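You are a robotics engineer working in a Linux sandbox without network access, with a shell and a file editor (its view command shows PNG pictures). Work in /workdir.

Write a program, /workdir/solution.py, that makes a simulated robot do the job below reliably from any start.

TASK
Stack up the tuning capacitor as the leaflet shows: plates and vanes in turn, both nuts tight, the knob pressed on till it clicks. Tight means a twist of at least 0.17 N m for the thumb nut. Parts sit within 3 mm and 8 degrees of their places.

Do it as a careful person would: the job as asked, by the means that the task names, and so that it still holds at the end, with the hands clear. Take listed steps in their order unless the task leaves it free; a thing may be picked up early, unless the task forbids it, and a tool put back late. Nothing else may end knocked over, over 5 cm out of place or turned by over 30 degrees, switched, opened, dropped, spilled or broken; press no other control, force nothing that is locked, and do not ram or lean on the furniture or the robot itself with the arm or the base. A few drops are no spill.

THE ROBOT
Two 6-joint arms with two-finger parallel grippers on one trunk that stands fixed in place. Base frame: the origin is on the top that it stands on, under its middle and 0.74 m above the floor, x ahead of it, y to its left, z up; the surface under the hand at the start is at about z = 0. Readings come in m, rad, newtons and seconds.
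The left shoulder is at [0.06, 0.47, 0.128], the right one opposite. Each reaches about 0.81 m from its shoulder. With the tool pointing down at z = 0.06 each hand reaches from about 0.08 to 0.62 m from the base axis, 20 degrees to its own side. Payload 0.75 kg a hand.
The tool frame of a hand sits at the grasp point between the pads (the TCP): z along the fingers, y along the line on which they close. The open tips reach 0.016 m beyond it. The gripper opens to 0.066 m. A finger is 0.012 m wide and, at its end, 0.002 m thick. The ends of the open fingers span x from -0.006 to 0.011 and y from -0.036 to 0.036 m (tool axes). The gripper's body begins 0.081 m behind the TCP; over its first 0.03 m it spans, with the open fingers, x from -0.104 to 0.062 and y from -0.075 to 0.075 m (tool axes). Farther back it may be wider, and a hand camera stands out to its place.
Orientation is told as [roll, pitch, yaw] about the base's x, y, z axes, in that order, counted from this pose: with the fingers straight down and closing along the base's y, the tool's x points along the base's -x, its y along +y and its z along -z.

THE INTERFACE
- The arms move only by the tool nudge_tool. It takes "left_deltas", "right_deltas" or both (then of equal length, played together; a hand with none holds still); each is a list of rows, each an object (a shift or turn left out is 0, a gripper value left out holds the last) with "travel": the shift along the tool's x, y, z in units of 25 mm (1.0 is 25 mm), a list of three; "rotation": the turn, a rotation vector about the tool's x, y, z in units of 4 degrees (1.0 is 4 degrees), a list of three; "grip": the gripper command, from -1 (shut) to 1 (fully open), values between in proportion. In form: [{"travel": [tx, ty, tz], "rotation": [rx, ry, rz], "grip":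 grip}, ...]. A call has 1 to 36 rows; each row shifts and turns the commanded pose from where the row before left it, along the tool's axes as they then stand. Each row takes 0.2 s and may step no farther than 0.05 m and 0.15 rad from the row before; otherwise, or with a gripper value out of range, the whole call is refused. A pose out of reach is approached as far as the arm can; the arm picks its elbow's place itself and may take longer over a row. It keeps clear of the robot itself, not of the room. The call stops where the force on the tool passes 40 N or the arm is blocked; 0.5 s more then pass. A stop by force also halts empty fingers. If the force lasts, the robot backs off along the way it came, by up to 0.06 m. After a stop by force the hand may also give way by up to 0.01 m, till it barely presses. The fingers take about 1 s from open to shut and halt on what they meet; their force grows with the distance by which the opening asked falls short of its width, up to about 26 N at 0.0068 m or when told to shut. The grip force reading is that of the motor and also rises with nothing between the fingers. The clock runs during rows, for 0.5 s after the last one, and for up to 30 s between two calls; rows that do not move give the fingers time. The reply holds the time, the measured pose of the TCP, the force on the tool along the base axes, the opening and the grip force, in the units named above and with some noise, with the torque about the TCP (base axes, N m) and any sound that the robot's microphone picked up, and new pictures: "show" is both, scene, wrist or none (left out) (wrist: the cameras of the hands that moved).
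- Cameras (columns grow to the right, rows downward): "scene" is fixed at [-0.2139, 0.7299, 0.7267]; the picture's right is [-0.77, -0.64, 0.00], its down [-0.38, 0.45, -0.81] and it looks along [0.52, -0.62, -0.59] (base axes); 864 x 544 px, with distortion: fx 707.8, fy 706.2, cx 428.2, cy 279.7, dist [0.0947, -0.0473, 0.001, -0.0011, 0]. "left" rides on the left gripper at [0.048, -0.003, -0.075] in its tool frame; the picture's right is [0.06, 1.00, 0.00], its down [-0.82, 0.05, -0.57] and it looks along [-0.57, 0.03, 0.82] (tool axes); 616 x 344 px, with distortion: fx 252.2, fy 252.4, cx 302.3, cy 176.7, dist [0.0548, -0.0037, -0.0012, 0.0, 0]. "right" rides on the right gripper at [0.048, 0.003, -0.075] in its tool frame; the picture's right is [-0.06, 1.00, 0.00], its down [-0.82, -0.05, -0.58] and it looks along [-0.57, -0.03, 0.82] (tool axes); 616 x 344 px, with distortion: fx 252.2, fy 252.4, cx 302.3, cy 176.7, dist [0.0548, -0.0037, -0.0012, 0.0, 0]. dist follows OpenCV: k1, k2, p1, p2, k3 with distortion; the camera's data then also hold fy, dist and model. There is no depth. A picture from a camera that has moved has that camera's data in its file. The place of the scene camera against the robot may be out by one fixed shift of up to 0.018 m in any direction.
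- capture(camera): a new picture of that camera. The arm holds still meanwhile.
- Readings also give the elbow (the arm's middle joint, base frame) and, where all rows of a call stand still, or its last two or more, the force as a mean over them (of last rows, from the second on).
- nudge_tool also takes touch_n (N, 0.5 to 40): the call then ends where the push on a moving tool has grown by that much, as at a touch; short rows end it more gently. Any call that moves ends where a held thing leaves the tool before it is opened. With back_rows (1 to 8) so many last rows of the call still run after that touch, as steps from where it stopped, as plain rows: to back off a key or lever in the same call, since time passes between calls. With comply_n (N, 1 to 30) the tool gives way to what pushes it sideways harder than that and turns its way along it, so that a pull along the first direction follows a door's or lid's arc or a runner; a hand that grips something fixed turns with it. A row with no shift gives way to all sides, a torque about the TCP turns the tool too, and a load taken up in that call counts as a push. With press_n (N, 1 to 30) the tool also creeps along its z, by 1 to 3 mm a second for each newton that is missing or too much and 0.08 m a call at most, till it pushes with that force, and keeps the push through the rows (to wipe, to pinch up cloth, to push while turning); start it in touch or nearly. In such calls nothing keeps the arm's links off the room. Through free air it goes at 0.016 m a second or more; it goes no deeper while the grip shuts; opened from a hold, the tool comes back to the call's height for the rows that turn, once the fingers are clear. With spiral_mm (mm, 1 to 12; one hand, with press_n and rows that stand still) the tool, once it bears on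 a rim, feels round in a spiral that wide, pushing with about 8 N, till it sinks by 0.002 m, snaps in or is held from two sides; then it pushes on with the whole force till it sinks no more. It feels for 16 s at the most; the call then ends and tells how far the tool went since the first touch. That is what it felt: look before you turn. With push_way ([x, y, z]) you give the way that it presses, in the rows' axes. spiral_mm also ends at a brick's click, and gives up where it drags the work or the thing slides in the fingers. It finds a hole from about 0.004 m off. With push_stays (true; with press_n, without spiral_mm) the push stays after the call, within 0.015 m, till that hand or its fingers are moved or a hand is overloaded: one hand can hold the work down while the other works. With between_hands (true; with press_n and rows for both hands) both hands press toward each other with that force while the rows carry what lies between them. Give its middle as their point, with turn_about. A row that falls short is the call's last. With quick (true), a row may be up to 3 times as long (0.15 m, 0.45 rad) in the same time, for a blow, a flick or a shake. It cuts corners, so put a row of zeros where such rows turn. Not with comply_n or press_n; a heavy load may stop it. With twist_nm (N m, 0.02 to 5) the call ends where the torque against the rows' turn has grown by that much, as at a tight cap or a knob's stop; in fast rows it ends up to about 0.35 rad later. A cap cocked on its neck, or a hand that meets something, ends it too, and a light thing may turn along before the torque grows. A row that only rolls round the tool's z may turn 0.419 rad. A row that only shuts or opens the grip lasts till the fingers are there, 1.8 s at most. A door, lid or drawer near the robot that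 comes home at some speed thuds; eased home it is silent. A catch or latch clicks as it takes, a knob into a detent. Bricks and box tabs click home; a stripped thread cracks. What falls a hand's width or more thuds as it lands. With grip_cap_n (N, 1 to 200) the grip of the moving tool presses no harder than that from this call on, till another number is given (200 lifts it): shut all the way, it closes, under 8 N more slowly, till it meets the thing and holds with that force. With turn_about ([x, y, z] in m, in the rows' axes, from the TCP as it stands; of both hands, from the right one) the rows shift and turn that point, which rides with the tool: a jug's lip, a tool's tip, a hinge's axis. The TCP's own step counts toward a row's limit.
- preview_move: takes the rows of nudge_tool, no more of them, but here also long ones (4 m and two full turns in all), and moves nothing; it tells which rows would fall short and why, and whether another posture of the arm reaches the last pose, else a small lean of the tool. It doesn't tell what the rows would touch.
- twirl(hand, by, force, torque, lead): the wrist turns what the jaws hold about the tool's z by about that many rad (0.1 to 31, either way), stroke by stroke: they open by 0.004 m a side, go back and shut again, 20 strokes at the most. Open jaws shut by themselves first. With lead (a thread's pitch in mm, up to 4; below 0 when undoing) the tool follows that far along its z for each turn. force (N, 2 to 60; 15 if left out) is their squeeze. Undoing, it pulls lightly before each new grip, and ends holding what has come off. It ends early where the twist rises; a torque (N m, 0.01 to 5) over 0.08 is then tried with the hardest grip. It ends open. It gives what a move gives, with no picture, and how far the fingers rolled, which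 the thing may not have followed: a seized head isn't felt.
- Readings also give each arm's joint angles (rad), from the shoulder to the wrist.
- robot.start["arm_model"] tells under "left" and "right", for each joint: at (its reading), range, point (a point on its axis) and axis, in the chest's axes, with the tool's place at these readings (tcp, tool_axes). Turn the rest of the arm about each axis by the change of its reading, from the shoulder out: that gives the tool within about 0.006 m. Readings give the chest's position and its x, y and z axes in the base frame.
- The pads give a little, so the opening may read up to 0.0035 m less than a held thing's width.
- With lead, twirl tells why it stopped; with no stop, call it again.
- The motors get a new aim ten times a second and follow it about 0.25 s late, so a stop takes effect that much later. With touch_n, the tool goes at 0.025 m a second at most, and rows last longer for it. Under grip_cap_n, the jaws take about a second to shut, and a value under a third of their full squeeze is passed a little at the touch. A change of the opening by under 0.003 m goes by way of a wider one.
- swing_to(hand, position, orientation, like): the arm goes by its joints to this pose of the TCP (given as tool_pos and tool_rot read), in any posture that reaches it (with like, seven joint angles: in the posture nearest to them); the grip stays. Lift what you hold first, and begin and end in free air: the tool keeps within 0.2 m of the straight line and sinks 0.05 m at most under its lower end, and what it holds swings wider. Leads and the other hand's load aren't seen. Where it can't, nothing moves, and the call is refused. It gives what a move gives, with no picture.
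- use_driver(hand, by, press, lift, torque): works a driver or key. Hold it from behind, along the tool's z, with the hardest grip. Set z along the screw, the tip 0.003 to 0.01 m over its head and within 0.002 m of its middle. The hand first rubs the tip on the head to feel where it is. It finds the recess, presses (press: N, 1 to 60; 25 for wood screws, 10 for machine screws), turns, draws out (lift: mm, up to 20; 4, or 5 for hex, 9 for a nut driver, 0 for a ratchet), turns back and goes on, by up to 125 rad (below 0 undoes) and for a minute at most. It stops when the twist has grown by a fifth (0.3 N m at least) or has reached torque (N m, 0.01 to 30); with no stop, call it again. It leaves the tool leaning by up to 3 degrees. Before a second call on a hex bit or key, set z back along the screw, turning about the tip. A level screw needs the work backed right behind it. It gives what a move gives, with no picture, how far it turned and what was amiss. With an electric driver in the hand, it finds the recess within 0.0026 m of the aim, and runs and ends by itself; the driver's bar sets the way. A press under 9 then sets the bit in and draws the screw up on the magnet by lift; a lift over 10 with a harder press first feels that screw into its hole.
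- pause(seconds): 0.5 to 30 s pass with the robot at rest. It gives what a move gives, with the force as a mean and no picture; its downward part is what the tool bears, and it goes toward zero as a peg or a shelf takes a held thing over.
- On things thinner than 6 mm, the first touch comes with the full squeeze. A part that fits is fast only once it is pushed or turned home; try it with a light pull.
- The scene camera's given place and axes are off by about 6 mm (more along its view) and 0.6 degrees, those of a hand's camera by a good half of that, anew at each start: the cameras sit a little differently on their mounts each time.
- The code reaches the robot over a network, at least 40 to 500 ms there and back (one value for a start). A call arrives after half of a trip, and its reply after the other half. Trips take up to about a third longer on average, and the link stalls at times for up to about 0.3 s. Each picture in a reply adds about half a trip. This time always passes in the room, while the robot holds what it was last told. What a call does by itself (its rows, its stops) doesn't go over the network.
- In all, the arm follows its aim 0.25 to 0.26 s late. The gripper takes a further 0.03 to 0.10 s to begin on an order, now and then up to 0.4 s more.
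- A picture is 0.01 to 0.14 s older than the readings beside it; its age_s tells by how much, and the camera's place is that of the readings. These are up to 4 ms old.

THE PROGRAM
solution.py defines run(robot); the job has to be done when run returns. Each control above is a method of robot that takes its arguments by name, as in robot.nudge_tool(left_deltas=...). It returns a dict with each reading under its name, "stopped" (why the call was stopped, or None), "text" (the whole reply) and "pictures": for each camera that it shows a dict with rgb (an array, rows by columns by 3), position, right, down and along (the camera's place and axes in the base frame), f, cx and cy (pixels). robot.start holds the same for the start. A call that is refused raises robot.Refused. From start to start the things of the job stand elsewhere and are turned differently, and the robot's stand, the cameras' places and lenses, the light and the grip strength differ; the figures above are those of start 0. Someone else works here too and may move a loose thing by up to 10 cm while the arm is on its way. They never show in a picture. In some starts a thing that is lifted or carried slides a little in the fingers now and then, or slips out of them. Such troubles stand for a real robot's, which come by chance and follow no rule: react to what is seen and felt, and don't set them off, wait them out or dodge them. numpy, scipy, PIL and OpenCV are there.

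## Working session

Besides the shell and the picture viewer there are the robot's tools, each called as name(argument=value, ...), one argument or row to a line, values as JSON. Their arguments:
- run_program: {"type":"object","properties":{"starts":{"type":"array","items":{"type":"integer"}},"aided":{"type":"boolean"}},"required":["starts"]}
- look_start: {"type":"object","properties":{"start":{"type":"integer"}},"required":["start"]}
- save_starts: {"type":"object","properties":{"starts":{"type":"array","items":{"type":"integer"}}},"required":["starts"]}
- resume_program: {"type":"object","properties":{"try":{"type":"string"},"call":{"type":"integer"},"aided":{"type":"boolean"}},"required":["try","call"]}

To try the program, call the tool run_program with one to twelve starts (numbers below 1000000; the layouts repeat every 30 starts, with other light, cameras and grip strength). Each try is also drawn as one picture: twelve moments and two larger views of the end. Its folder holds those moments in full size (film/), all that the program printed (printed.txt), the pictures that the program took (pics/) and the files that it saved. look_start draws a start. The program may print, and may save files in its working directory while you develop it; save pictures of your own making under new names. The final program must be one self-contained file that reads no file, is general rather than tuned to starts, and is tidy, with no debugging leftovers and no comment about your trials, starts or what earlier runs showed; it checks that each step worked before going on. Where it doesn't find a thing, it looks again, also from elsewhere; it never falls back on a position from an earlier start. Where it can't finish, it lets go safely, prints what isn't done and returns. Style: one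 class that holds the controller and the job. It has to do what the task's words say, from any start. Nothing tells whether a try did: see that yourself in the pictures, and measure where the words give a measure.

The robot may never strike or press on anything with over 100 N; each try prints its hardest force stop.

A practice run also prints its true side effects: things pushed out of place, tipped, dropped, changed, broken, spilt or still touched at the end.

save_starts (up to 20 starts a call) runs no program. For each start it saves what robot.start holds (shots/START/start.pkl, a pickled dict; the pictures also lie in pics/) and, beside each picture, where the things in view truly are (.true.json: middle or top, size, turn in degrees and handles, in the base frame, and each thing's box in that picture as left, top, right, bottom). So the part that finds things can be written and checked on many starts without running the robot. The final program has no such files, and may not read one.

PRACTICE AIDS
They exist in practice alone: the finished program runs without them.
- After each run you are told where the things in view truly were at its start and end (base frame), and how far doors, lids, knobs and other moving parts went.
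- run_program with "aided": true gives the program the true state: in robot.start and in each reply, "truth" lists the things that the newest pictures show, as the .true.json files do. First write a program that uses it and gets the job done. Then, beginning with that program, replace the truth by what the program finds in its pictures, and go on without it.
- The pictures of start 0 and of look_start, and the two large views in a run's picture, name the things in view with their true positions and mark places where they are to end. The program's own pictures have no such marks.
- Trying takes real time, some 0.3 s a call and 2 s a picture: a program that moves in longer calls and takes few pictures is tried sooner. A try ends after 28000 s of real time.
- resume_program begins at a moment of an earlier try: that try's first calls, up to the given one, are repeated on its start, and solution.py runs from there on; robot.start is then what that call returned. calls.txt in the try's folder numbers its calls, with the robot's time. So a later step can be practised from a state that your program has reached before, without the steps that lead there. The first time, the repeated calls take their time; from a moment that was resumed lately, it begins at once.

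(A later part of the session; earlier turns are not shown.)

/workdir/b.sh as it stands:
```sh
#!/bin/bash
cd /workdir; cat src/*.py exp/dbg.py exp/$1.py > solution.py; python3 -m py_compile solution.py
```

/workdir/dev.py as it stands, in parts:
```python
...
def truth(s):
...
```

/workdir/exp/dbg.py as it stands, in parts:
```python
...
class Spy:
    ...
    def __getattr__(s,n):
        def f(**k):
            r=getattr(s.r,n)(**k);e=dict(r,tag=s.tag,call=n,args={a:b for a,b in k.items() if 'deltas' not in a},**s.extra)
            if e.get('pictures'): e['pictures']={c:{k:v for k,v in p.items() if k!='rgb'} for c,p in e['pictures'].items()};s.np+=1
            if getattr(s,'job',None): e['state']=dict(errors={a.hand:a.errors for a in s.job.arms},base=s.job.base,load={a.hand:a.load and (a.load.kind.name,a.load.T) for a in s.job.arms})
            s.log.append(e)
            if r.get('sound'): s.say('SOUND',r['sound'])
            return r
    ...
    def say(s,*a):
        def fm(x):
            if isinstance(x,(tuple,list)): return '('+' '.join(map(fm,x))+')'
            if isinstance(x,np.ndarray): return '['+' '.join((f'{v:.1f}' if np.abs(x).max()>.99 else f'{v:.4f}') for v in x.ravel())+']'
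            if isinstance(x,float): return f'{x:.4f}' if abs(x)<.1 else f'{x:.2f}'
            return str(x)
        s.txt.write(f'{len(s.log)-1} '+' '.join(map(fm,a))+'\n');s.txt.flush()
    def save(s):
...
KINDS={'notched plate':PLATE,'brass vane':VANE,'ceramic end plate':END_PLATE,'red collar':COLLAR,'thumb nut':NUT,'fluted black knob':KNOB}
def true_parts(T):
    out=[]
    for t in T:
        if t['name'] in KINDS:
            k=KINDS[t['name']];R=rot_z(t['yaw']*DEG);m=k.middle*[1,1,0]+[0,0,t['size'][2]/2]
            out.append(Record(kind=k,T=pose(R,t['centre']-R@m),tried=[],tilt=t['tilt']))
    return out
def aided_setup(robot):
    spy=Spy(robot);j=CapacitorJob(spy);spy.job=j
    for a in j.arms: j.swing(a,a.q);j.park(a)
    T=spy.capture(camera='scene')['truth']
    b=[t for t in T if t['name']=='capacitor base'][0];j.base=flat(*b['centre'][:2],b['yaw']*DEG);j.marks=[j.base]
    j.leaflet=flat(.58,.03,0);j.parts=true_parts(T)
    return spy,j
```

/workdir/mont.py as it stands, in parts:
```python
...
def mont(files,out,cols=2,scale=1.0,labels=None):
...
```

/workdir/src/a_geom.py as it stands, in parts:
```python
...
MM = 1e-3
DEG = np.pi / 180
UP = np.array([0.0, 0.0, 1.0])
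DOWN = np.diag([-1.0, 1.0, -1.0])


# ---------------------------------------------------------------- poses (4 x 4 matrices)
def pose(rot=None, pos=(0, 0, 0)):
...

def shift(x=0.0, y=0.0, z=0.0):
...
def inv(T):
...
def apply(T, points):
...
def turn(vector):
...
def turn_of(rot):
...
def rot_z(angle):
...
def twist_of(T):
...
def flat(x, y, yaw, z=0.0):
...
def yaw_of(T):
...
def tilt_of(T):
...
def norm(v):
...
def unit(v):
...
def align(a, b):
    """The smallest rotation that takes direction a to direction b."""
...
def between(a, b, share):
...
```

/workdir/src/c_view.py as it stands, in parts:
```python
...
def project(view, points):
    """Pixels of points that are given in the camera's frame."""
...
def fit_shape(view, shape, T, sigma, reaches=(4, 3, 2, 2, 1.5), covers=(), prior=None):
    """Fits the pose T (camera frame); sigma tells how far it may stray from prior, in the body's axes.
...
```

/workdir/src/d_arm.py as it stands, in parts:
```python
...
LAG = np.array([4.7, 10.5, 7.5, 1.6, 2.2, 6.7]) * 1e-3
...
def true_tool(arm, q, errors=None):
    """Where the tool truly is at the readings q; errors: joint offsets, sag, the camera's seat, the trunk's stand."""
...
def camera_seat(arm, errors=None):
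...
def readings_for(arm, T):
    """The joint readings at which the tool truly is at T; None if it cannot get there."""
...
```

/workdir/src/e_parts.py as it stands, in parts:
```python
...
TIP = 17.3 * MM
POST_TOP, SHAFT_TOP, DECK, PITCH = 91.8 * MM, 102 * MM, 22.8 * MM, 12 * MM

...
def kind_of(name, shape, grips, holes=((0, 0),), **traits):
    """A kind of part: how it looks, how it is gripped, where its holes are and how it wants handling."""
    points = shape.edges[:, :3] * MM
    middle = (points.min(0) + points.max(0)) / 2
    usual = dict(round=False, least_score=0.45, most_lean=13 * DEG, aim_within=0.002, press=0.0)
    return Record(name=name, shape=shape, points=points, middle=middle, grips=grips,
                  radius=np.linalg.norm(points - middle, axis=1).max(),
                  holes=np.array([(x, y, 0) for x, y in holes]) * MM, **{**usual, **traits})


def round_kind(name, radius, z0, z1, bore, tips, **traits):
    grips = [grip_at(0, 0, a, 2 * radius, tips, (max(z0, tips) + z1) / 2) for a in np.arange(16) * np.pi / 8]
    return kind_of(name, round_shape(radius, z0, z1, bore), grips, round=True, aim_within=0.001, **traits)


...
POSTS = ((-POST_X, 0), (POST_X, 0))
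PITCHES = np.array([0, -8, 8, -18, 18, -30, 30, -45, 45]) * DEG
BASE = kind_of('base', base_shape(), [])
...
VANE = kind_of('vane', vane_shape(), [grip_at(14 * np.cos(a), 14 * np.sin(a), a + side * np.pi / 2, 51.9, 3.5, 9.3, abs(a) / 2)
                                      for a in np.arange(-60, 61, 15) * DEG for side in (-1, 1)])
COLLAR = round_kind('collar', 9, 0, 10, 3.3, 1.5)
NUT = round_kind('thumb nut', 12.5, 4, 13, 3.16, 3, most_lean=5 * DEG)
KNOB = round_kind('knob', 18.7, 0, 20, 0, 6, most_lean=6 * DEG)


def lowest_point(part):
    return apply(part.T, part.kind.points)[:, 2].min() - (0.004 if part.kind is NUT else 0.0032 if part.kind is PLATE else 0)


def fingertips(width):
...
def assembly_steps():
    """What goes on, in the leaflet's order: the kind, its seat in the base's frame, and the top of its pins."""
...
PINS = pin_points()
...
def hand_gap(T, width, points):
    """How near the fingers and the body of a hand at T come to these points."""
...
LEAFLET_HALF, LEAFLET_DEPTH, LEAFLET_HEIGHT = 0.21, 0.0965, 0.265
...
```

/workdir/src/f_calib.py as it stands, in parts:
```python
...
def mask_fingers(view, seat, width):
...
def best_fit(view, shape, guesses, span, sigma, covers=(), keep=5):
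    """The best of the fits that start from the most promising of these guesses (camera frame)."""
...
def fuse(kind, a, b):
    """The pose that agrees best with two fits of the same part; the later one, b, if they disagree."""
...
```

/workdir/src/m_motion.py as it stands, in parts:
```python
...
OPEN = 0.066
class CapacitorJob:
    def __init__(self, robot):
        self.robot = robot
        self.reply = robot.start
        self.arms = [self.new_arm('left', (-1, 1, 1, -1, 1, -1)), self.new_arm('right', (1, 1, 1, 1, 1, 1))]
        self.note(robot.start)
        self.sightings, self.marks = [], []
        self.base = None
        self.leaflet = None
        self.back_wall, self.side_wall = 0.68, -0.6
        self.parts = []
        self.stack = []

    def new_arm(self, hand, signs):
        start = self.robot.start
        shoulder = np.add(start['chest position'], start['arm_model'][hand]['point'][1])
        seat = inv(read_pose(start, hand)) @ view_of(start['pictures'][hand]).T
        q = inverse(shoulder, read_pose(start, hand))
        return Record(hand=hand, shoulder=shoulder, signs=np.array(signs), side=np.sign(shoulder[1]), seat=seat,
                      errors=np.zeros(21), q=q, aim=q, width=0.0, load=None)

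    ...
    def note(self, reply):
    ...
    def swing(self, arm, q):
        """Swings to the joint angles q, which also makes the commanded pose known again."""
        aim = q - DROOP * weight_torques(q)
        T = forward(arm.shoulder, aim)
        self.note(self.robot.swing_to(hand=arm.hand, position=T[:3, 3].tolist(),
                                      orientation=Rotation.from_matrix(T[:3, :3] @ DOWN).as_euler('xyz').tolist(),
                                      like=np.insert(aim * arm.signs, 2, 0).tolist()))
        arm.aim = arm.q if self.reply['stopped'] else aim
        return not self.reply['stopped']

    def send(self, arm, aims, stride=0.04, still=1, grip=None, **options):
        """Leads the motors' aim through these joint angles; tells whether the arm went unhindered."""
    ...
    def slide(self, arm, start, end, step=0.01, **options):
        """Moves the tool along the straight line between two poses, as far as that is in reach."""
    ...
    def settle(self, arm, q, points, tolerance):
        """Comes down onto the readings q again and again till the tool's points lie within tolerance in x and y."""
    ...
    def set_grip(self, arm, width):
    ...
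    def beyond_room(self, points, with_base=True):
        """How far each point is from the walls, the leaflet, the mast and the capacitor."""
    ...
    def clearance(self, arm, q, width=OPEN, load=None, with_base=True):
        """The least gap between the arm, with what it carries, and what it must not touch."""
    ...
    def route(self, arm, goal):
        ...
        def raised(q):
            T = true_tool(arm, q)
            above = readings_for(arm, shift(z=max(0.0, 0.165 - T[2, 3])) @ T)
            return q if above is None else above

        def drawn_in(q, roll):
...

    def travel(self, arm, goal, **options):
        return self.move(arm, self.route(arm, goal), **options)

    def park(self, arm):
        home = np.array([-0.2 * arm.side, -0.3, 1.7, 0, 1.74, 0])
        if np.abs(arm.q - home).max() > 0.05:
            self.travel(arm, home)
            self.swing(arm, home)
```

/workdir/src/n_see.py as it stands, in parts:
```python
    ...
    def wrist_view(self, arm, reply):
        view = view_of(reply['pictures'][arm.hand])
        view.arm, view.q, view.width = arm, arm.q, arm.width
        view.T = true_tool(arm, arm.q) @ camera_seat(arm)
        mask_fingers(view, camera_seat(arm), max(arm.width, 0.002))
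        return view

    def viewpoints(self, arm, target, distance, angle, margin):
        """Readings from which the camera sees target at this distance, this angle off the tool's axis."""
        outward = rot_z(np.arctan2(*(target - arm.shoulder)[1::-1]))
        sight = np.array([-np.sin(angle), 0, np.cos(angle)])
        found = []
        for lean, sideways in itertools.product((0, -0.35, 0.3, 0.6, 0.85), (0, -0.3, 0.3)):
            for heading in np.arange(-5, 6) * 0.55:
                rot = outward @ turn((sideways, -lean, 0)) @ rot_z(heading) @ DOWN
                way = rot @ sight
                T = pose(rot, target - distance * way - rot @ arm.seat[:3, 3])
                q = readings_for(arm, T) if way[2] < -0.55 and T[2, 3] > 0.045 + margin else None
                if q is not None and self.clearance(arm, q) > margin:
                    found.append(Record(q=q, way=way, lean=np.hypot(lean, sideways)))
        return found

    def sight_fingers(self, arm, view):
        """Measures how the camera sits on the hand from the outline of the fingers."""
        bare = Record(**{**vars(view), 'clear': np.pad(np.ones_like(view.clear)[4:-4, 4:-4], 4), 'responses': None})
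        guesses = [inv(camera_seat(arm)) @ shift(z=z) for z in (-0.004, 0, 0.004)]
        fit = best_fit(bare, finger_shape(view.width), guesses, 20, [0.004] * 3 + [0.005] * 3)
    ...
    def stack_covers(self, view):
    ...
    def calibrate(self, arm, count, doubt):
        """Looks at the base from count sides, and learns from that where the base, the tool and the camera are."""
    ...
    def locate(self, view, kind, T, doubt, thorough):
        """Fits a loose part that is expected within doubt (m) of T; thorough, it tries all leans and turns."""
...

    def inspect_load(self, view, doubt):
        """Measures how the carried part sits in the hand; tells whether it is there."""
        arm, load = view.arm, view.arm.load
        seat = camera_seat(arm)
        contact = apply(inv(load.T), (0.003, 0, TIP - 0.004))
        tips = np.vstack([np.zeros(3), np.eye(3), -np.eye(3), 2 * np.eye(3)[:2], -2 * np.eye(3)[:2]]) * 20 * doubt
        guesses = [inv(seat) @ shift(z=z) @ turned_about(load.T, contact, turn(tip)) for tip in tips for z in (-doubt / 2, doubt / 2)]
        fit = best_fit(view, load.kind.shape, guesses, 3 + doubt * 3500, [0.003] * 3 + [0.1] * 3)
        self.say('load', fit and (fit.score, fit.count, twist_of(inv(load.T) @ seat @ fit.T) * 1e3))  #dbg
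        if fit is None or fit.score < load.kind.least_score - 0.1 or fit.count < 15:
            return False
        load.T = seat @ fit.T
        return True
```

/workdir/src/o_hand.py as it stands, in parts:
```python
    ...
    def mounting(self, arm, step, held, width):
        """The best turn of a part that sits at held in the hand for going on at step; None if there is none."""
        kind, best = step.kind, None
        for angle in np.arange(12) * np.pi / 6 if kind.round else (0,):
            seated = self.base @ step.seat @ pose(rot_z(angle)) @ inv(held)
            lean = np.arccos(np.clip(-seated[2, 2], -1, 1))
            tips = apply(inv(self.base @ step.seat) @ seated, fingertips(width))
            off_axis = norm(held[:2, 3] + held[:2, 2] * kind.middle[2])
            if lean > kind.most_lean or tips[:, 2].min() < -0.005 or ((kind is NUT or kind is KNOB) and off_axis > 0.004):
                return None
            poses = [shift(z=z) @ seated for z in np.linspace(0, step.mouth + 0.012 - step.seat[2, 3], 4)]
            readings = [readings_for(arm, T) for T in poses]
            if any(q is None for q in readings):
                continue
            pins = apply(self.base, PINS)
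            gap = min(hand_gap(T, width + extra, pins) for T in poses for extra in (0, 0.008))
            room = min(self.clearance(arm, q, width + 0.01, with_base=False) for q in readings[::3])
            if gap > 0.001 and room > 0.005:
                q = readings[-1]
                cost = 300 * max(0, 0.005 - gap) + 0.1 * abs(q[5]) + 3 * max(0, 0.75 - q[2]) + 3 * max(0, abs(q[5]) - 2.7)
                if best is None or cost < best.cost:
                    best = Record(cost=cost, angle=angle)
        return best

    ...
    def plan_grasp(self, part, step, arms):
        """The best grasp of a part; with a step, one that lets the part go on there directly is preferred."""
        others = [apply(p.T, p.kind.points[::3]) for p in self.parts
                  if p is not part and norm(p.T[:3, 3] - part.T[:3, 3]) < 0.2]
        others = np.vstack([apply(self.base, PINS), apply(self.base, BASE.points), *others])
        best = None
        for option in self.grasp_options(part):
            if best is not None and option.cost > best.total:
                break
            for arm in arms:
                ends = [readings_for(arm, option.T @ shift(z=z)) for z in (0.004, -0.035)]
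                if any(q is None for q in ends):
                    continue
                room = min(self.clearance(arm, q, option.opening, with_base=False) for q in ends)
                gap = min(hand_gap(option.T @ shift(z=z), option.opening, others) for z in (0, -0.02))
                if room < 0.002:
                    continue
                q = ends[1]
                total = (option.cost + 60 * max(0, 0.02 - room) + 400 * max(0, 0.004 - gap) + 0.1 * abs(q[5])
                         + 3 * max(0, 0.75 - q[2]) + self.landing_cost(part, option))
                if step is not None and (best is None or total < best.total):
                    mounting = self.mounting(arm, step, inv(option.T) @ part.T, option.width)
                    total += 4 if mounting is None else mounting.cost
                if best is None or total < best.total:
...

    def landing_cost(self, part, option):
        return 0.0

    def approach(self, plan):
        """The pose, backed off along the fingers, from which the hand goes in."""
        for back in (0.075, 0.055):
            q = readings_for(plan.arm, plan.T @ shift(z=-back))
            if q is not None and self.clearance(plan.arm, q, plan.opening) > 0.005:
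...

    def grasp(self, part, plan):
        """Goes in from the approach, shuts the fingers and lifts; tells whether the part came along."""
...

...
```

```bash
cd /workdir && cat > src/g_map.py <<'E'


# ---------------------------------------------------------------- the table from above

CELL = 0.003
GRID = np.stack(np.meshgrid(np.arange(0, 0.84, CELL), np.arange(-0.78, 0.78, CELL), 0.0, indexing='ij'), -1)[:, :, 0]
SURVEY = ((0.22, 0.4, -2.62), (0.38, 0.4, -2.62), (0.3, 0.1, -1.05), (0.45, 0.4, 0.52), (0.38, 0.4, 1.05), (0.38, 0.2, 2.09))


def mat_mask(view):
    """The pixels that show the bare green mat."""
    smooth = cv2.blur(view.image, (3, 3)) + 4
    chroma = np.log(smooth[..., 1:2] / smooth[..., ::2])
    green = (chroma.sum(-1) > 0.22) & (chroma[..., 0] > 0.05) & (chroma[..., 1] > -0.05) & (view.clear > 0)
    if green.sum() < 300:
        return np.zeros_like(green)
    return (np.linalg.norm(chroma - np.median(chroma[green], 0), axis=-1) < 0.15) & (view.clear > 0)


def mat_at(view, points, within_reach=0.6):
    """For points in the base frame: 1 where the view shows mat, -1 where it shows something else, 0 if unseen."""
    local = apply(inv(view.T), points)
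    pixels = project(view, local)
    column, row = np.moveaxis(np.clip(np.rint(pixels), 0, np.subtract(view.clear.shape[::-1], 1)).astype(int), -1, 0)
    seen = (view.clear[row, column] > 0) & (local[..., 2] > 0.03) & (np.linalg.norm(local, axis=-1) < within_reach)
    return seen * (2 * view.mat[row, column].astype(int) - 1)


def fit_leaflet(views):
    """The leaflet's pose: its face hides the mat, which shows just outside of it."""
    def rim(margin):
        side, rise = np.linspace(-1, 1, 17) * (LEAFLET_HALF - 0.01), np.linspace(0.05, 0.9, 8)
        edges = [np.c_[LEAFLET_DEPTH * (rise - 1), 0 * rise + s * (LEAFLET_HALF + margin), LEAFLET_HEIGHT * rise] for s in (-1, 1)]
        return np.vstack([np.c_[0 * side - LEAFLET_DEPTH - margin, side, 0 * side], *edges])

    inner, outer = np.vstack([rim(-0.004), rim(-0.02)]), np.vstack([rim(0.004), rim(0.012)])
    best = np.array([0.6, 0.0, 0.0])
    for step, count in ((0.016, 11), (0.006, 4), (0.002, 3)):
        steps = np.arange(-count, count + 1) * step
        trials = best + np.array(list(itertools.product(steps, steps, np.array([-2.5, 0, 2.5]) * step)))
        inside, beside = (np.array([apply(flat(*trial), points) for trial in trials]) for points in (inner, outer))
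        scores = sum((mat_at(v, beside) > 0).sum(1) - 1.5 * (mat_at(v, inside) > 0).sum(1) for v in views)
        best = trials[np.argmax(scores)]
    return flat(*best)
E
python3 - <<'E'
p='/workdir/src/m_motion.py';s=open(p).read()
s=s.replace("""        self.parts = []
        self.stack = []
""","""        self.mat = np.zeros(GRID.shape[:2], bool)
        self.parts = []
        self.stack = []
""")
s=s.replace("q=q, aim=q, width=0.0, load=None)","q=q, aim=q, aim_known=False, width=0.0, load=None)")
s=s.replace("""        arm.aim = arm.q if self.reply['stopped'] else aim
        return not self.reply['stopped']
""","""        arm.aim_known = not self.reply['stopped']
        arm.aim = aim if arm.aim_known else arm.q
""")
s=s.replace("""                arm.aim = arm.q
                return False""","""                arm.aim, arm.aim_known = arm.q, False
                return False""")
s=s.replace("""            above = readings_for(arm, shift(z=max(0.0, 0.165 - T[2, 3])) @ T)
            return q if above is None else above
""","""            rise = max(0.0, 0.165 - T[2, 3])
            above = readings_for(arm, shift(z=rise) @ T)
            return q - (0, rise / max(0.4, norm(T[:3, 3] - arm.shoulder)), 0, 0, 0, 0) if above is None else above
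""")
s=s.replace("""    def travel(self, arm, goal, **options):
        return""","""    def travel(self, arm, goal, **options):
        if not arm.aim_known:
            self.swing(arm, arm.q)
        return""")
a=s.index("    def park(")
s=s[:a]+'''    def park(self, arm):
        home = np.array([-0.2 * arm.side, -0.3, 1.7, 0, 1.74, np.clip(arm.q[5], -1, 1)])
        if np.abs(arm.q - home).max() > 0.08:
            self.travel(arm, home, still=0)

    def make_way(self, arm):
        for other in self.arms:
            if other is not arm:
                self.park(other)
'''
open(p,'w').write(s)
p='/workdir/src/n_see.py';s=open(p).read()
s=s.replace("""        mask_fingers(view, camera_seat(arm), max(arm.width, 0.002))
        return view
""","""        mask_fingers(view, camera_seat(arm), max(arm.width, 0.002))
        view.mat = mat_mask(view)
        return view

    def survey(self, arm, turned=0.0):
        \"\"\"Pictures from high up that together show this arm's half of the table.\"\"\"
        self.make_way(arm)
        poses = [pose(rot_z(heading * arm.side + turned) @ DOWN, (x, y * arm.side, 0.3)) for x, y, heading in SURVEY]
        readings = [q for q in (readings_for(arm, T) for T in poses) if q is not None]
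        return [self.look(arm, q, grip=OPEN) for q in sorted(readings, key=lambda q: q[5])]

    def map_table(self, views):
        \"\"\"Finds the bare mat, the walls at its edges and the leaflet, by what is now known of the arms.\"\"\"
        for view in views:
            view.T = true_tool(view.arm, view.q) @ camera_seat(view.arm)
        self.mat = np.any([mat_at(view, GRID) > 0 for view in views], 0)
        solid = cv2.morphologyEx(self.mat.astype(np.uint8), cv2.MORPH_OPEN, np.ones((5, 5)))
        self.back_wall = GRID[solid.sum(1) > 25, 0, 0].max()
        self.side_wall = GRID[0, solid.sum(0) > 25, 1].min()
        self.leaflet = fit_leaflet(views)
        self.say('map', self.back_wall, self.side_wall, twist_of(self.leaflet))  #dbg
""")
s=s.replace('''    def inspect_load(''','''    def sight_part(self, view, part):
        """Improves what is known of a part's pose by a close view; tells whether the part is there."""
        seen = None if part.view is None else self.locate(view, part.kind, part.T, 0.005, False)
        if seen is None or seen.score < 0.7:
            fits = [seen, self.locate(view, part.kind, part.T, 0.015, True)]
            seen = max((fit for fit in fits if fit is not None), key=lambda fit: fit.score, default=None)
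        if seen is None:
            return False
        seen = seen if part.spread is None else fuse(part.kind, part, seen)
        part.T, part.spread, part.score, part.view = seen.T, seen.spread, seen.score, view
        return True

    def base_below(self, view):
        """The base's pose as the hand over it sees it, past the part that it carries; None if it is not there."""
        load = view.arm.load
        covers = self.stack_covers(view) + ([] if load is None else [(load.kind.shape, inv(camera_seat(view.arm)) @ load.T)])
        expected = inv(view.T) @ self.base
        sigma = (0.003, 0.003, 0.001, 0.004, 0.004, 0.03)
        fit = best_fit(view, BASE.shape, [expected @ flat(0, 0, yaw) for yaw in (-0.03, 0, 0.03)], 12, sigma, covers, 2)
        self.say('below', fit and (fit.score, fit.count, twist_of(inv(expected) @ fit.T) * 1e3))  #dbg
        return view.T @ fit.T if fit is not None and fit.score > 0.5 and fit.count > 30 else None

    def inspect_load(''')
open(p,'w').write(s)
p='/workdir/src/e_parts.py';s=open(p).read()
s=s.replace("def lowest_point(part):","""def new_part(kind, T, score=0.0, spread=None):
    return Record(kind=kind, T=T, score=score, spread=spread, view=None, tried=[])


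def lowest_point(part):""")
s=s.replace("PITCHES = np.array([0, -8, 8, -18, 18, -30, 30, -45, 45]) * DEG","PITCHES = np.array([0, -8, 8, -18, 18, -30, 30, -45, 45, -62, 62]) * DEG")
open(p,'w').write(s)
p='/workdir/src/o_hand.py';s=open(p).read()
s=s.replace("tips[:, 2].min() < -0.005","tips[:, 2].min() < -0.007")
s=s.replace("+ 3 * max(0, 0.75 - q[2]) + self.landing_cost(part, option))","+ 3 * max(0, 0.75 - q[2]) + 0.15 * norm(q - arm.q) + self.landing_cost(part, option))")
s=s.replace('''    def landing_cost(self, part, option):
        return 0.0
''','''    def landing_cost(self, part, option):
        """Grows with the share of the fingertips that would come down on something that lies on the mat."""
        tips = apply(option.T, np.vstack([fingertips(option.opening + extra) for extra in (-0.004, 0.004, 0.01)]))
        if part.view is None or lowest_point(part) > 0.005:
            return 0.0
        return 2 * np.mean((mat_at(part.view, tips * (1, 1, 0)) < 0) & (tips[:, 2] < 0.01))
''')
a=s.index("    def grasp(self")
s=s[:a]+'''    def pick(self, part, step=None):
        """Looks at a part from close by and picks it up; gives the arm that holds it, or None."""
        plan = self.plan_grasp(part, step, self.arms)
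        for look in range(4):
            if plan is None:
                part.tried += [None] * 3
                return None
            before = plan
            self.make_way(plan.arm)
            view = self.look(plan.arm, readings_for(plan.arm, self.approach(plan)), grip=OPEN)
            if not self.sight_part(view, part):
                self.lose(part, plan.arm)
                return None
            plan = self.plan_grasp(part, step, self.arms if look < 2 else [plan.arm])
            if plan is not None and plan.arm is before.arm and norm(turn_of(inv(before.T) @ plan.T)) < 0.3:
                return plan.arm if self.grasp(part, plan) else None
        part.tried.append(None)
        return None

    def grasp(self, part, plan):
        """Goes in from the approach, shuts the fingers and lifts; tells whether the part came along."""
        arm, kind = plan.arm, part.kind
        held = inv(plan.T) @ part.T
        self.slide(arm, true_tool(arm, arm.q), plan.T @ shift(z=-0.03), grip=plan.opening, still=2, show='wrist')
        before = apply(part.T, kind.middle)
        if not self.sight_part(self.wrist_view(arm, self.reply), part) and not kind.round:
            self.slide(arm, true_tool(arm, arm.q), self.approach(plan))
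            self.lose(part, arm)
            return False
        moved = apply(part.T, kind.middle) - before
        goal = shift(*moved) @ plan.T
        above = goal @ shift(z=-0.022)
        if norm(moved) > 0.008 or readings_for(arm, above) is None:
            self.slide(arm, true_tool(arm, arm.q), self.approach(plan))
            return False
        self.settle(arm, readings_for(arm, above), np.array([(0, 0, TIP)]), kind.aim_within)
        self.descend(arm, above, goal @ shift(z=kind.press))
        T = true_tool(arm, arm.q)
        self.say('at grasp', moved * 1e3, twist_of(inv(goal) @ T) * 1e3, self.reply[arm.hand + '_force'])  #dbg
        self.set_grip(arm, 0)
        part.tried.append(plan.index)
        self.say('shut', arm.width, plan.width)  #dbg
        if abs(arm.width - plan.width + 0.0015) < 0.0045:
            arm.load = Record(kind=kind, part=part, T=held, width=arm.width)
            self.parts.remove(part)
        else:
            self.set_grip(arm, plan.opening)
        self.slide(arm, T, self.approach(plan), show='none' if arm.load is None else 'wrist', still=2)
        return arm.load is not None and self.check_load(arm, 0.004) is not None

    def descend(self, arm, start, end, step=0.005, **options):
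        """Goes on from a settled pose along a line, keeping the aim's offset so that no joint stirs needlessly."""
        count = int(np.ceil(norm(end[:3, 3] - start[:3, 3]) / step + 1e-9))
        first = readings_for(arm, start)
        readings = [readings_for(arm, between(start, end, share)) for share in np.arange(1, count + 1) / count]
        aims = [arm.aim + q - first - 2 * LAG * np.clip((first - q) / 0.006, 0, 1) for q in readings if q is not None]
        return self.send(arm, aims, **options)

    def check_load(self, arm, doubt):
        """Measures the carried part anew and gives the view; a part that is gone or unclear is given up."""
        view = self.wrist_view(arm, self.reply) if arm.hand in self.reply['pictures'] else self.look(arm)
        if arm.width < arm.load.width - 0.012 or arm.width < 0.004:
            part, arm.load = arm.load.part, None
            part.T = shift(*true_tool(arm, arm.q)[:2, 3])
            self.lose(part, arm)
        elif self.inspect_load(view, doubt) or self.inspect_load(view, 0.01):
            return view
        else:
            self.put_down(arm)
        return None

    def lose(self, part, arm):
        self.say('LOST', part.kind.name)  #dbg
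        if part in self.parts: self.parts.remove(part)

    # ------------------------------------------------------------ putting down

    def free_spots(self, arm, radius, keep_off):
        """Places on the bare mat with room for a thing of this radius, the handiest first."""
        room = cv2.distanceTransform(self.mat.astype(np.uint8), cv2.DIST_L2, 3)[::5, ::5].ravel() * CELL
        spots = GRID[::5, ::5].reshape(-1, 3)
        for part in self.parts:
            room = np.minimum(room, np.linalg.norm(spots - apply(part.T, part.kind.middle), axis=1) - part.kind.radius)
        for centre in (self.base[:3, 3], *keep_off):
            room = np.minimum(room, np.linalg.norm(spots - centre, axis=1) - 0.11)
        cost = (np.linalg.norm(spots - true_tool(arm, arm.q)[:3, 3] * (1, 1, 0), axis=1)
                + 4 * np.maximum(0, np.abs(np.hypot(*(spots - arm.shoulder)[:, :2].T) - 0.37) - 0.11)
                + 15 * np.maximum(0, radius + 0.022 - room) + 3 * np.maximum(0, 0.09 - self.beyond_room(spots + 0.05 * UP)))
        return spots[np.argsort(cost)[:150]]

    def plan_put_down(self, arm, keep_off):
        """The tool's pose that sets the carried part on the mat as level as the hand's bulk allows."""
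        load = arm.load
        level = inv(load.T)[:3, :3]
        lean = turn_of(align(level[:, 2], -UP))
        for most in (0.6, 0.45, 0.3, 0.0):
            rot = turn(unit(lean) * max(0.0, norm(lean) - most)) @ level
            lowest = min(lowest_point(Record(kind=load.kind, T=pose(rot) @ load.T)), (fingertips(load.width) @ rot[2]).min())
            middle = rot @ apply(load.T, load.kind.middle) * (1, 1, 0)
            for spot in self.free_spots(arm, load.kind.radius, keep_off)[::3 if most else 1]:
                found = []
                for heading in np.arange(12) * np.pi / 6:
                    T = flat(*spot[:2], heading) @ pose(rot, -middle - lowest * UP)
                    ends = [readings_for(arm, shift(z=z) @ T) for z in (-0.003, 0.05)]
                    if all(q is not None and self.clearance(arm, q) > 0.004 for q in ends):
                        found.append((norm(ends[1] - arm.q), T))
                if found:
                    return min(found, key=lambda item: item[0])[1]
        return None

    def put_down(self, arm, keep_off=()):
        """Sets the carried part flat on a free piece of the mat, to be gripped anew from there."""
        load, T = arm.load, self.plan_put_down(arm, keep_off)
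        self.say('put down', load.kind.name, T is not None and T[:3, 3])  #dbg
        if T is None:
            raise Unfinished(f'there is no place to put the {load.kind.name} down')
        if self.travel(arm, readings_for(arm, shift(z=0.05) @ T), still=0):
            self.slide(arm, shift(z=0.05) @ T, shift(z=-0.002) @ T, step=0.007)
        T = true_tool(arm, arm.q)
        self.set_grip(arm, load.width + 0.014)
        arm.load = None
        self.slide(arm, T, shift(z=0.06) @ T, still=0)
        rests = T @ load.T
        self.parts.append(new_part(load.kind, flat(*rests[:2, 3], yaw_of(rests))))
'''
open(p,'w').write(s)
E
cat > src/p_mount.py <<'E'

    # ------------------------------------------------------------ putting parts on

    def mount(self, arm, step):
        """Threads the carried part onto its pins, brings it home and lets go; tells whether it is seated."""
        seat = self.thread(arm, step)
        if seat is None:
            return False
        load = arm.load
        if step.kind is NUT:
            self.tighten(arm)
        else:
            self.lower(arm, step, seat)
        if step.kind is KNOB:
            self.press_home(arm)
        self.release(arm, step)
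        return self.check_seat(arm, step, load.part)

    def thread(self, arm, step):
        """Gets the carried part started on its pins; gives its seat as this arm feels it, or None."""
        load, kind = arm.load, step.kind
        rise, angle = step.mouth - step.seat[2, 3], None

        def tool_at(height):
            return seat @ shift(z=rise + height) @ inv(load.T)

        for attempt in range(7):
            mounting = self.mounting(arm, step, load.T, load.width)
            if mounting is None:
                break
            if attempt == 0:
                angle = mounting.angle
                seat = self.base @ step.seat @ pose(rot_z(angle))
                high = readings_for(arm, tool_at(0.03))
                self.travel(arm, readings_for(arm, tool_at(0.012)) - (0, 0.035, 0, 0, 0, 0) if high is None else high, still=0)
            self.slide(arm, true_tool(arm, arm.q), tool_at(0.011), still=2, show='wrist')
            view = self.check_load(arm, 0.002)
            if view is None:
                return None
            base = self.base_below(view)
            if base is None:
                base = self.base
            seat = base @ step.seat @ pose(rot_z(angle))
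            aside = shift(*(0.0009 * (attempt > 1) * rot_z(2.4 * attempt)[:, 0]))
            q = readings_for(arm, aside @ tool_at(0))
            if q is None:
                break
            dip = np.array([0, 1 / norm(tool_at(0)[:2, 3] - arm.shoulder[:2]), 0, 0, 0, 0])
            self.settle(arm, q - 0.006 * dip, apply(load.T, kind.holes), kind.aim_within / 2)
            before = load.T
            self.say('over', self.offsets(arm, seat @ shift(z=rise)))  #dbg
            self.send(arm, [arm.aim + kind.plunge * dip], stride=0.003, still=2, show='wrist')
            if self.check_load(arm, 0.002) is None:
                return None
            holes = apply(inv(seat @ shift(z=rise)) @ true_tool(arm, arm.q) @ load.T, kind.holes)
            tipped = norm(np.cross(before[:3, 2], load.T[:3, 2]))
            self.say('plunged', self.offsets(arm, seat @ shift(z=rise)), tipped, self.reply[arm.hand + '_force'])  #dbg
            if holes[:, 2].max() < -kind.started and tipped < 0.06 + 0.06 * kind.round:
                return seat
            self.send(arm, [arm.aim - (kind.plunge + 0.018) * dip], stride=0.005, still=0)
        self.put_down(arm)
        return None

    def offsets(self, arm, T):  #dbg
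        return (apply(inv(T) @ true_tool(arm, arm.q) @ arm.load.T, arm.load.kind.holes) - arm.load.kind.holes).ravel() * 1e3  #dbg

    def lower(self, arm, step, seat):
        """Lets a started part down to its seat, in stages, so that a catch on the way is felt before it hurts."""
        def height():
            return apply(inv(seat) @ true_tool(arm, arm.q) @ arm.load.T, step.kind.holes)[:, 2].mean()

        def go(a, b):
            return self.slide(arm, *(seat @ shift(z=z) @ inv(arm.load.T) for z in (a, b)), step=0.006)

        goals = [-0.002]
        if step.kind is VANE and step.seat[2, 3] < SQUARE_TOP - 0.015:
            goals.insert(0, SQUARE_TOP - 0.011 - step.seat[2, 3])
        for goal in goals:
            for attempt in range(4):
                go(height(), goal)
                self.say('lowered', goal, self.offsets(arm, seat), self.reply[arm.hand + '_force'])  #dbg
                if height() < max(goal, 0) + 0.0065 or step.kind is KNOB:
                    break
                go(height(), height() + 0.008)

    def release(self, arm, step):
        """Opens as wide as the pins allow and draws the hand up; the reply then holds a picture of the stack."""
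        T, pins, width = true_tool(arm, arm.q), apply(self.base, PINS), arm.load.width
        extra = max((0.016, 0.012, 0.009), key=lambda e: min(hand_gap(T, width + e, pins), 0.002) + e / 10)
        self.set_grip(arm, width + extra)
        arm.load = None
        self.slide(arm, T, shift(z=SHAFT_TOP + 0.045 - T[2, 3]) @ T, still=0)

    def check_seat(self, arm, step, part):
        view = self.look(arm, grip=OPEN) if False else None
        self.send(arm, [], still=2, grip=OPEN, show='wrist')
        view = self.wrist_view(arm, self.reply)
        base = self.base_below(view)
        seat = inv(view.T) @ (self.base if base is None else base) @ step.seat
        fits = []
        for z in np.arange(0, step.mouth + 0.004 - step.seat[2, 3], 0.003):
            fit = fit_shape(view, step.kind.shape, seat @ shift(z=z), (0.0006, 0.0006, 0.003, 0.04, 0.04, 0.05), (3, 2, 1.5))
            fits.append(fit)
        fit = max(fits, key=lambda fit: fit.score)
        self.say('SEAT', step.kind.name, fit.score, fit.count, twist_of(inv(seat) @ fit.T) * 1e3, [round(f.score, 2) for f in fits])  #dbg
        return True
E
python3 - <<'E'
p='/workdir/src/e_parts.py';s=open(p).read()
s=s.replace("aim_within=0.002, press=0.0)","aim_within=0.002, press=0.001,\n                 plunge=0.017, started=0.004)")
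s=s.replace("POST_TOP, SHAFT_TOP, DECK, PITCH = 91.8 * MM, 102 * MM,","POST_TOP, SHAFT_TOP, SQUARE_TOP, DECK, PITCH = 91.8 * MM, 102 * MM, 71 * MM,")
s=s.replace("round=True, aim_within=0.001,","round=True, aim_within=0.0012,")
s=s.replace("most_lean=5 * DEG)","most_lean=5 * DEG, plunge=0.012, started=-0.002)").replace("most_lean=6 * DEG)","most_lean=6 * DEG, started=0.002)")
open(p,'w').write(s)
p='/workdir/src/a_geom.py';s=open(p).read()
s=s.replace("DOWN = np.diag([-1.0, 1.0, -1.0])\n","DOWN = np.diag([-1.0, 1.0, -1.0])\nUnfinished = RuntimeError\n")
open(p,'w').write(s)
p='/workdir/exp/dbg.py';s=open(p).read()
s=s.replace("if r.get('sound'): s.say('SOUND',r['sound'])","""for k in r:
                if 'sound' in k or 'hear' in k: s.say('SOUND',k,r[k])
            if n not in('nudge_tool','swing_to','capture'): s.say('TEXT',' | '.join(l for l in r['text'].split('\\n') if not l.startswith(('left_','right_','chest'))))
            for t in r.get('truth') or []: s.truth[(t['name'],tuple(t['centre']))]=t""")
s=s.replace("s.np=0","s.np=0;s.truth={}").replace("s.txt.write(f'{len(s.log)-1} '","s.txt.write(f'{len(s.log)-1} {s.log[-1].get(\"t\",0):.0f}s '")
s=s.replace("out.append(Record(kind=k,T=pose(R,t['centre']-R@m),tried=[],tilt=t['tilt']))","p=new_part(k,pose(R,t['centre']-R@m));p.tilt=t['tilt']\n            if not any(o.kind is k and norm(o.T[:3,3]-p.T[:3,3])<.01 for o in out): out.append(p)")
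s=s[:s.index("def aided_setup")]
open(p,'w').write(s)
E
sed -i 's/        if part in self.parts: self.parts.remove(part)/        self.parts = [other for other in self.parts if other is not part]/; s/            self.parts.remove(part)/            self.parts = [other for other in self.parts if other is not part]/' src/o_hand.py
cat > exp/e7.py <<'E'
def near_truth(j,names):
    return [(t['name'][:7],t['centre'],t['yaw'],t['tilt']) for t in j.reply.get('truth',[]) if t['name'] in names and norm(np.subtract(t['centre'][:2],j.base[:2,3]))<.07]
def tighten(j,arm):
    for by in (6.3,12.6,31,31,31,31):
        z=true_tool(arm,arm.q)[2,3]
        j.note(j.robot.twirl(hand=arm.hand,by=by,lead=1.0,torque=.25));arm.aim,arm.aim_known=arm.q,False;text=j.reply['text'];st=j.reply['stopped']
        j.say('twirled',by,(true_tool(arm,arm.q)[2,3]-z)*1e3,arm.q,arm.width,j.reply[arm.hand+'_force'])
        j.robot.capture(camera=arm.hand);j.say([(t['centre'],t['yaw'],t['tilt']) for t in j.robot.log[-1]['truth'] if t['name']=='thumb nut'])
        if st: break
def press_home(j,arm):
    for n in (10,20,30):
        j.send(arm,[],still=8,press_n=n,show='wrist');arm.aim,arm.aim_known=arm.q,False
        j.say('pressed',n,true_tool(arm,arm.q)[2,3]*1e3,j.reply[arm.hand+'_force'],near_truth(j,['fluted black knob']),j.reply['text'][-200:])
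        if 'click' in j.reply['text']: break
CapacitorJob.tighten=tighten;CapacitorJob.press_home=press_home
def run(robot):
    import traceback
    spy=Spy(robot);j=CapacitorJob(spy);spy.job=j;L,R=j.arms
    try:
        spy.tag='survey';views=j.survey(L)+j.survey(R);j.map_table(views);spy.tag='calib'
        T=list(spy.truth.values());b=[t for t in T if t['name']=='capacitor base'][0];j.base=flat(*b['centre'][:2],b['yaw']*DEG);j.marks=[j.base]
        j.calibrate(R,5,.025);j.make_way(L);j.calibrate(L,5,.025);j.map_table(views)
        j.parts=true_parts(T);j.say([(p.kind.name,p.T[:3,3],p.tilt) for p in j.parts])
        for n,step in enumerate(assembly_steps()):
            spy.tag=f'step{n}'
            for attempt in range(5):
                j.say('=====',n,step.kind.name,attempt)
                C=[p for p in j.parts if p.kind is step.kind]
                if not C:
                    j.make_way(L);j.park(L);C=[p for p in true_parts(spy.capture(camera='scene')['truth']) if p.kind is step.kind and norm(p.T[:2,3]-j.base[:2,3])>.07];j.parts+=C
                part=min(C,key=lambda p:len(p.tried)+tilt_of(p.T));arm=j.pick(part,step)
                if arm is not None and j.mount(arm,step): break
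            else: break
            j.stack.append(step);j.say('TRUTH',sorted(near_truth(j,KINDS),key=lambda t:t[1][2])[-2:])
        j.park(L);j.park(R)
    except Exception: j.say(traceback.format_exc())
    finally: spy.save()
E
./b.sh e7; python3 - <<'E'
exec(open('/workdir/dev.py').read())
ims=[]
for s in range(0,30,2):
    v=load(f'/workdir/shots/{s}/pics/000_{("left","right")[s//2%2]}');m=mat_mask(v);im=v.rgb[...,::-1].copy();im[m]=(im[m]*.4+(150,0,150)).astype(np.uint8);ims.append(im)
mont(ims,'/workdir/tmp/m1.png',4,.5)
E
```

```text
(no output)
```

View /workdir/tmp/m1.png

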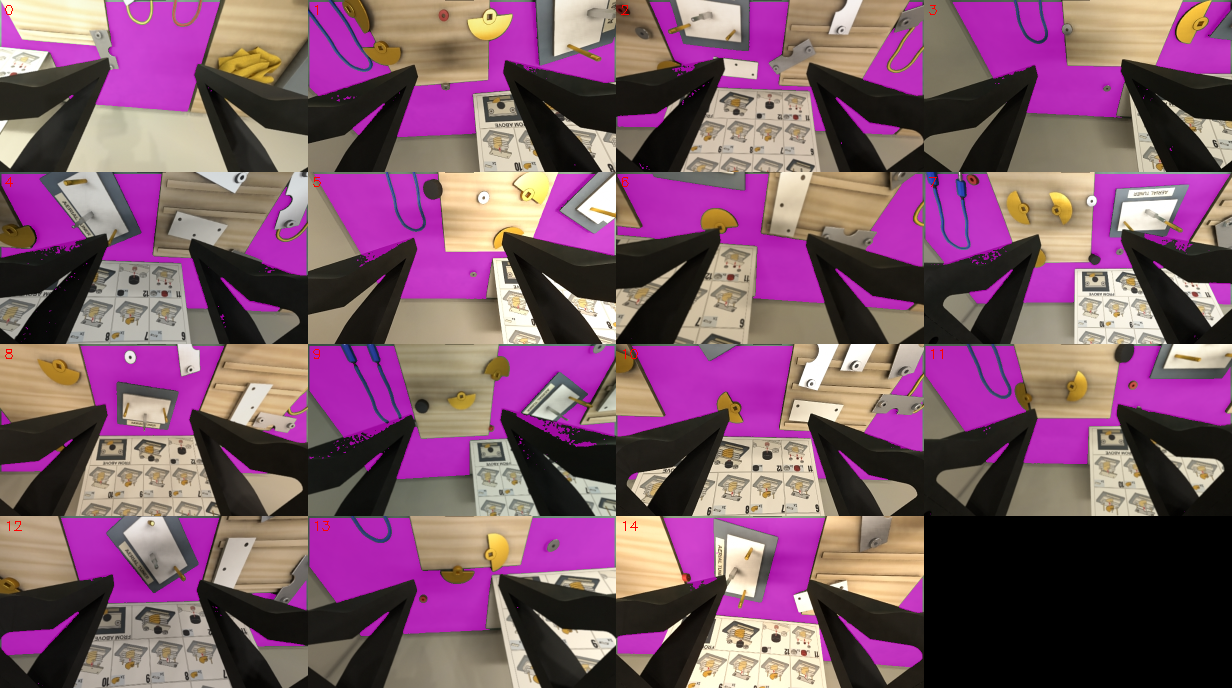

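```bash
cd /workdir && sed -i "s/if arm.hand in self.reply\['pictures'\] else/if arm.hand in (self.reply.get('pictures') or ()) else/" src/o_hand.py && sed -i '/if False else None/d' src/p_mount.py && ./b.sh e7
```

```text
(no output)
```

run_program(
  starts=[20,9,27,22],
  aided=true,
)

```text
start 20: the program ran to its end; ended at 551 s after 190 calls; force stops 0; side effects: none; picture: runs/012_start20/film.png
truly, at the start (base frame, m): capacitor base middle [0.213, 0.059, 0.051], turned 30.0 degrees; notched plate middle [0.256, 0.406, 0.022], turned -161.0 degrees; notched plate middle [0.249, 0.32, 0.022], turned 0.0 degrees; notched plate middle [0.286, 0.252, 0.02], turned -10.0 degrees; notched plate middle [0.375, 0.477, 0.012], turned 86.0 degrees; ceramic end plate middle [0.401, 0.279, 0.013], turned 87.0 degrees; brass vane middle [0.321, -0.117, 0.015], turned -18.0 degrees; brass vane middle [0.396, -0.248, 0.015], turned -88.0 degrees; brass vane middle [0.41, 0.074, 0.006], turned -65.0 degrees; brass vane middle [0.296, -0.27, 0.015], turned -169.0 degrees; red collar middle [0.092, -0.234, 0.005], turned -176.0 degrees; thumb nut middle [0.583, -0.204, 0.007], turned 116.0 degrees; thumb nut middle [0.192, -0.079, 0.011], turned -10.0 degrees; fluted black knob middle [0.13, -0.287, 0.01], turned 15.0 degrees; plate board middle [0.32, 0.32, 0.008], turned -90.0 degrees; vane board middle [0.303, -0.202, 0.005], turned -88.0 degrees
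truly, at the end (base frame, m): capacitor base middle [0.213, 0.059, 0.051], turned 30.0 degrees; notched plate middle [0.206, 0.071, 0.029], turned 30.0 degrees; notched plate middle [0.206, 0.071, 0.041], turned 29.0 degrees; notched plate middle [0.206, 0.072, 0.053], turned 30.0 degrees; notched plate middle [0.206, 0.072, 0.065], turned 30.0 degrees; ceramic end plate middle [0.207, 0.054, 0.081], turned 68.0 degrees; brass vane middle [0.232, 0.056, 0.053], turned 29.0 degrees; brass vane middle [0.231, 0.056, 0.065], turned 30.0 degrees; red collar middle [0.092, -0.234, 0.005], turned -176.0 degrees; thumb nut middle [0.583, -0.204, 0.007], turned 116.0 degrees; thumb nut middle [0.192, -0.079, 0.011], turned -11.0 degrees; fluted black knob middle [0.13, -0.287, 0.01], turned 15.0 degrees; blue test lead middle [0.319, -0.41, 0.003]; plate board middle [0.32, 0.32, 0.008], turned -90.0 degrees; yellow test lead middle [0.319, 0.52, 0.003]; blue plug middle [0.196, -0.437, 0.007], turned -90.0 degrees

start 9: the program ran to its end; ended at 908 s after 321 calls; force stops 1, the hardest at 44 N; side effects: none; picture: runs/012_start9/film.png
truly, at the start (base frame, m): capacitor base middle [0.182, -0.044, 0.051], turned 89.0 degrees; notched plate middle [0.299, 0.35, 0.022], turned 0.0 degrees; notched plate middle [0.376, 0.448, 0.011], turned 80.0 degrees; notched plate middle [0.45, 0.226, 0.021], turned 133.0 degrees; notched plate middle [0.193, 0.33, 0.006], turned -94.0 degrees; ceramic end plate middle [0.181, 0.198, 0.004], turned -92.0 degrees; brass vane middle [0.267, -0.281, 0.015], turned -119.0 degrees; brass vane middle [0.471, -0.337, 0.015], turned 22.0 degrees; brass vane middle [0.468, -0.082, 0.006], turned -77.0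 degrees; brass vane middle [0.363, -0.284, 0.015], turned 179.0 degrees; red collar middle [0.36, 0.003, 0.005], turned 37.0 degrees; thumb nut middle [0.448, 0.071, 0.007], turned 86.0 degrees; thumb nut middle [0.174, -0.394, 0.007], turned -157.0 degrees; fluted black knob middle [0.37, -0.388, 0.019], turned -162.0 degrees; yellow test lead middle [0.369, 0.471, 0.003]; red test lead middle [0.369, 0.58, 0.003]
truly, at the end (base frame, m): capacitor base middle [0.182, -0.044, 0.051], turned 89.0 degrees; notched plate middle [0.168, -0.044, 0.029], turned 89.0 degrees; notched plate middle [0.168, -0.044, 0.041], turned 89.0 degrees; notched plate middle [0.168, -0.044, 0.052], turned 89.0 degrees; notched plate middle [0.168, -0.044, 0.064], turned 89.0 degrees; ceramic end plate middle [0.181, -0.044, 0.075], turned 89.0 degrees; brass vane middle [0.195, -0.03, 0.029], turned 89.0 degrees; brass vane middle [0.194, -0.03, 0.065], turned 89.0 degrees; red collar middle [0.194, -0.044, 0.084], turned 6.0 degrees; thumb nut middle [0.343, 0.11, 0.007], turned 80.0 degrees; thumb nut middle [-0.011, -0.087, 0.007], turned 150.0 degrees; fluted black knob middle [0.369, -0.386, 0.019], turned -163.0 degrees; blue plug middle [0.246, -0.432, 0.007], turned -90.0 degrees; blue test lead middle [0.37, -0.46, 0.003]; yellow plug middle [0.246, 0.443, 0.007], turned -90.0 degrees; blue plug middle [0.246, -0.487, 0.007], turned -90.0 degrees

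start 27: the program ran to its end; ended at 664 s after 267 calls; force stops 4, the hardest at 52 N; side effects: none; picture: runs/012_start27/film.png
truly, at the start (base frame, m): capacitor base middle [0.222, -0.074, 0.051], turned 1.0 degrees; notched plate middle [0.176, 0.344, 0.013], turned -169.0 degrees; notched plate middle [0.45, 0.353, 0.009], turned -16.0 degrees; notched plate middle [0.314, 0.108, 0.019], turned 84.0 degrees; notched plate middle [0.126, 0.107, 0.006], turned 127.0 degrees; ceramic end plate middle [0.418, 0.245, 0.019], turned -165.0 degrees; brass vane middle [0.37, -0.151, 0.006], turned -60.0 degrees; brass vane middle [0.403, -0.256, 0.015], turned 172.0 degrees; brass vane middle [0.413, 0.017, 0.006], turned 15.0 degrees; brass vane middle [0.306, -0.372, 0.015], turned -83.0 degrees; red collar middle [0.115, -0.304, 0.005], turned -100.0 degrees; thumb nut middle [0.118, -0.36, 0.007], turned -128.0 degrees; thumb nut middle [0.554, -0.313, 0.007], turned 92.0 degrees; fluted black knob middle [0.229, -0.445, 0.019], turned 5.0 degrees; vane board middle [0.31, -0.322, 0.005], turned -83.0 degrees; yellow test lead middle [0.319, 0.42, 0.003]
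truly, at the end (base frame, m): capacitor base middle [0.222, -0.074, 0.051], turned 1.0 degrees; notched plate middle [0.178, 0.347, 0.009], turned -171.0 degrees; notched plate middle [0.221, -0.061, 0.053], turned 1.0 degrees; notched plate middle [0.221, -0.06, 0.029], turned 0.0 degrees; notched plate middle [0.222, -0.06, 0.041], turned 1.0 degrees; ceramic end plate middle [0.414, 0.228, 0.019], turned -167.0 degrees; brass vane middle [0.236, -0.086, 0.029], turned 1.0 degrees; brass vane middle [0.236, -0.085, 0.041], turned 1.0 degrees; brass vane middle [0.236, -0.085, 0.053], turned 1.0 degrees; brass vane middle [0.306, -0.372, 0.015], turned -83.0 degrees; red collar middle [0.115, -0.304, 0.005], turned -100.0 degrees; thumb nut middle [0.118, -0.36, 0.007], turned -128.0 degrees; thumb nut middle [0.554, -0.313, 0.007], turned 92.0 degrees; fluted black knob middle [0.229, -0.445, 0.019], turned 5.0 degrees; vane board middle [0.31, -0.322, 0.005], turned -83.0 degrees; blue test lead middle [0.32, -0.51, 0.003]

start 22: the program ran to its end; ended at 708 s after 265 calls; force stops 0; side effects: none; picture: runs/012_start22/film.png
truly, at the start (base frame, m): capacitor base middle [0.29, -0.031, 0.051], turned -93.0 degrees; notched plate middle [0.399, 0.255, 0.019], turned -11.0 degrees; notched plate middle [0.226, 0.109, 0.019], turned -11.0 degrees; notched plate middle [0.161, -0.014, 0.006], turned -104.0 degrees; notched plate middle [0.369, 0.349, 0.017], turned 161.0 degrees; ceramic end plate middle [0.133, 0.327, 0.009], turned 86.0 degrees; brass vane middle [0.223, -0.273, 0.015], turned -135.0 degrees; brass vane middle [0.391, -0.442, 0.01], turned -97.0 degrees; brass vane middle [0.122, -0.346, 0.006], turned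 11.0 degrees; brass vane middle [0.367, -0.29, 0.015], turned 66.0 degrees; red collar middle [0.364, -0.145, 0.005], turned 129.0 degrees; thumb nut middle [0.153, -0.157, 0.007], turned 153.0 degrees; thumb nut middle [0.433, -0.117, 0.007], turned -110.0 degrees; fluted black knob middle [0.293, -0.183, 0.017], turned -82.0 degrees; vane board middle [0.32, -0.31, 0.005], turned -90.0 degrees; plate board middle [0.3, 0.227, 0.008], turned -86.0 degrees
truly, at the end (base frame, m): capacitor base middle [0.29, -0.031, 0.051], turned -93.0 degrees; notched plate middle [0.304, -0.031, 0.029], turned -93.0 degrees; notched plate middle [0.304, -0.031, 0.065], turned -93.0 degrees; notched plate middle [0.304, -0.031, 0.041], turned -93.0 degrees; notched plate middle [0.304, -0.031, 0.053], turned -93.0 degrees; ceramic end plate middle [0.133, 0.327, 0.009], turned 86.0 degrees; brass vane middle [0.277, -0.044, 0.029], turned -94.0 degrees; brass vane middle [0.278, -0.044, 0.041], turned -93.0 degrees; brass vane middle [0.122, -0.346, 0.006], turned 11.0 degrees; brass vane middle [0.278, -0.044, 0.053], turned -92.0 degrees; red collar middle [0.364, -0.145, 0.005], turned 129.0 degrees; thumb nut middle [0.153, -0.157, 0.007], turned 153.0 degrees; thumb nut middle [0.433, -0.117, 0.007], turned -110.0 degrees; fluted black knob middle [0.293, -0.183, 0.017], turned -82.0 degrees; yellow test lead middle [0.32, 0.42, 0.003]; yellow plug middle [0.196, 0.393, 0.007], turned -90.0 degrees
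```

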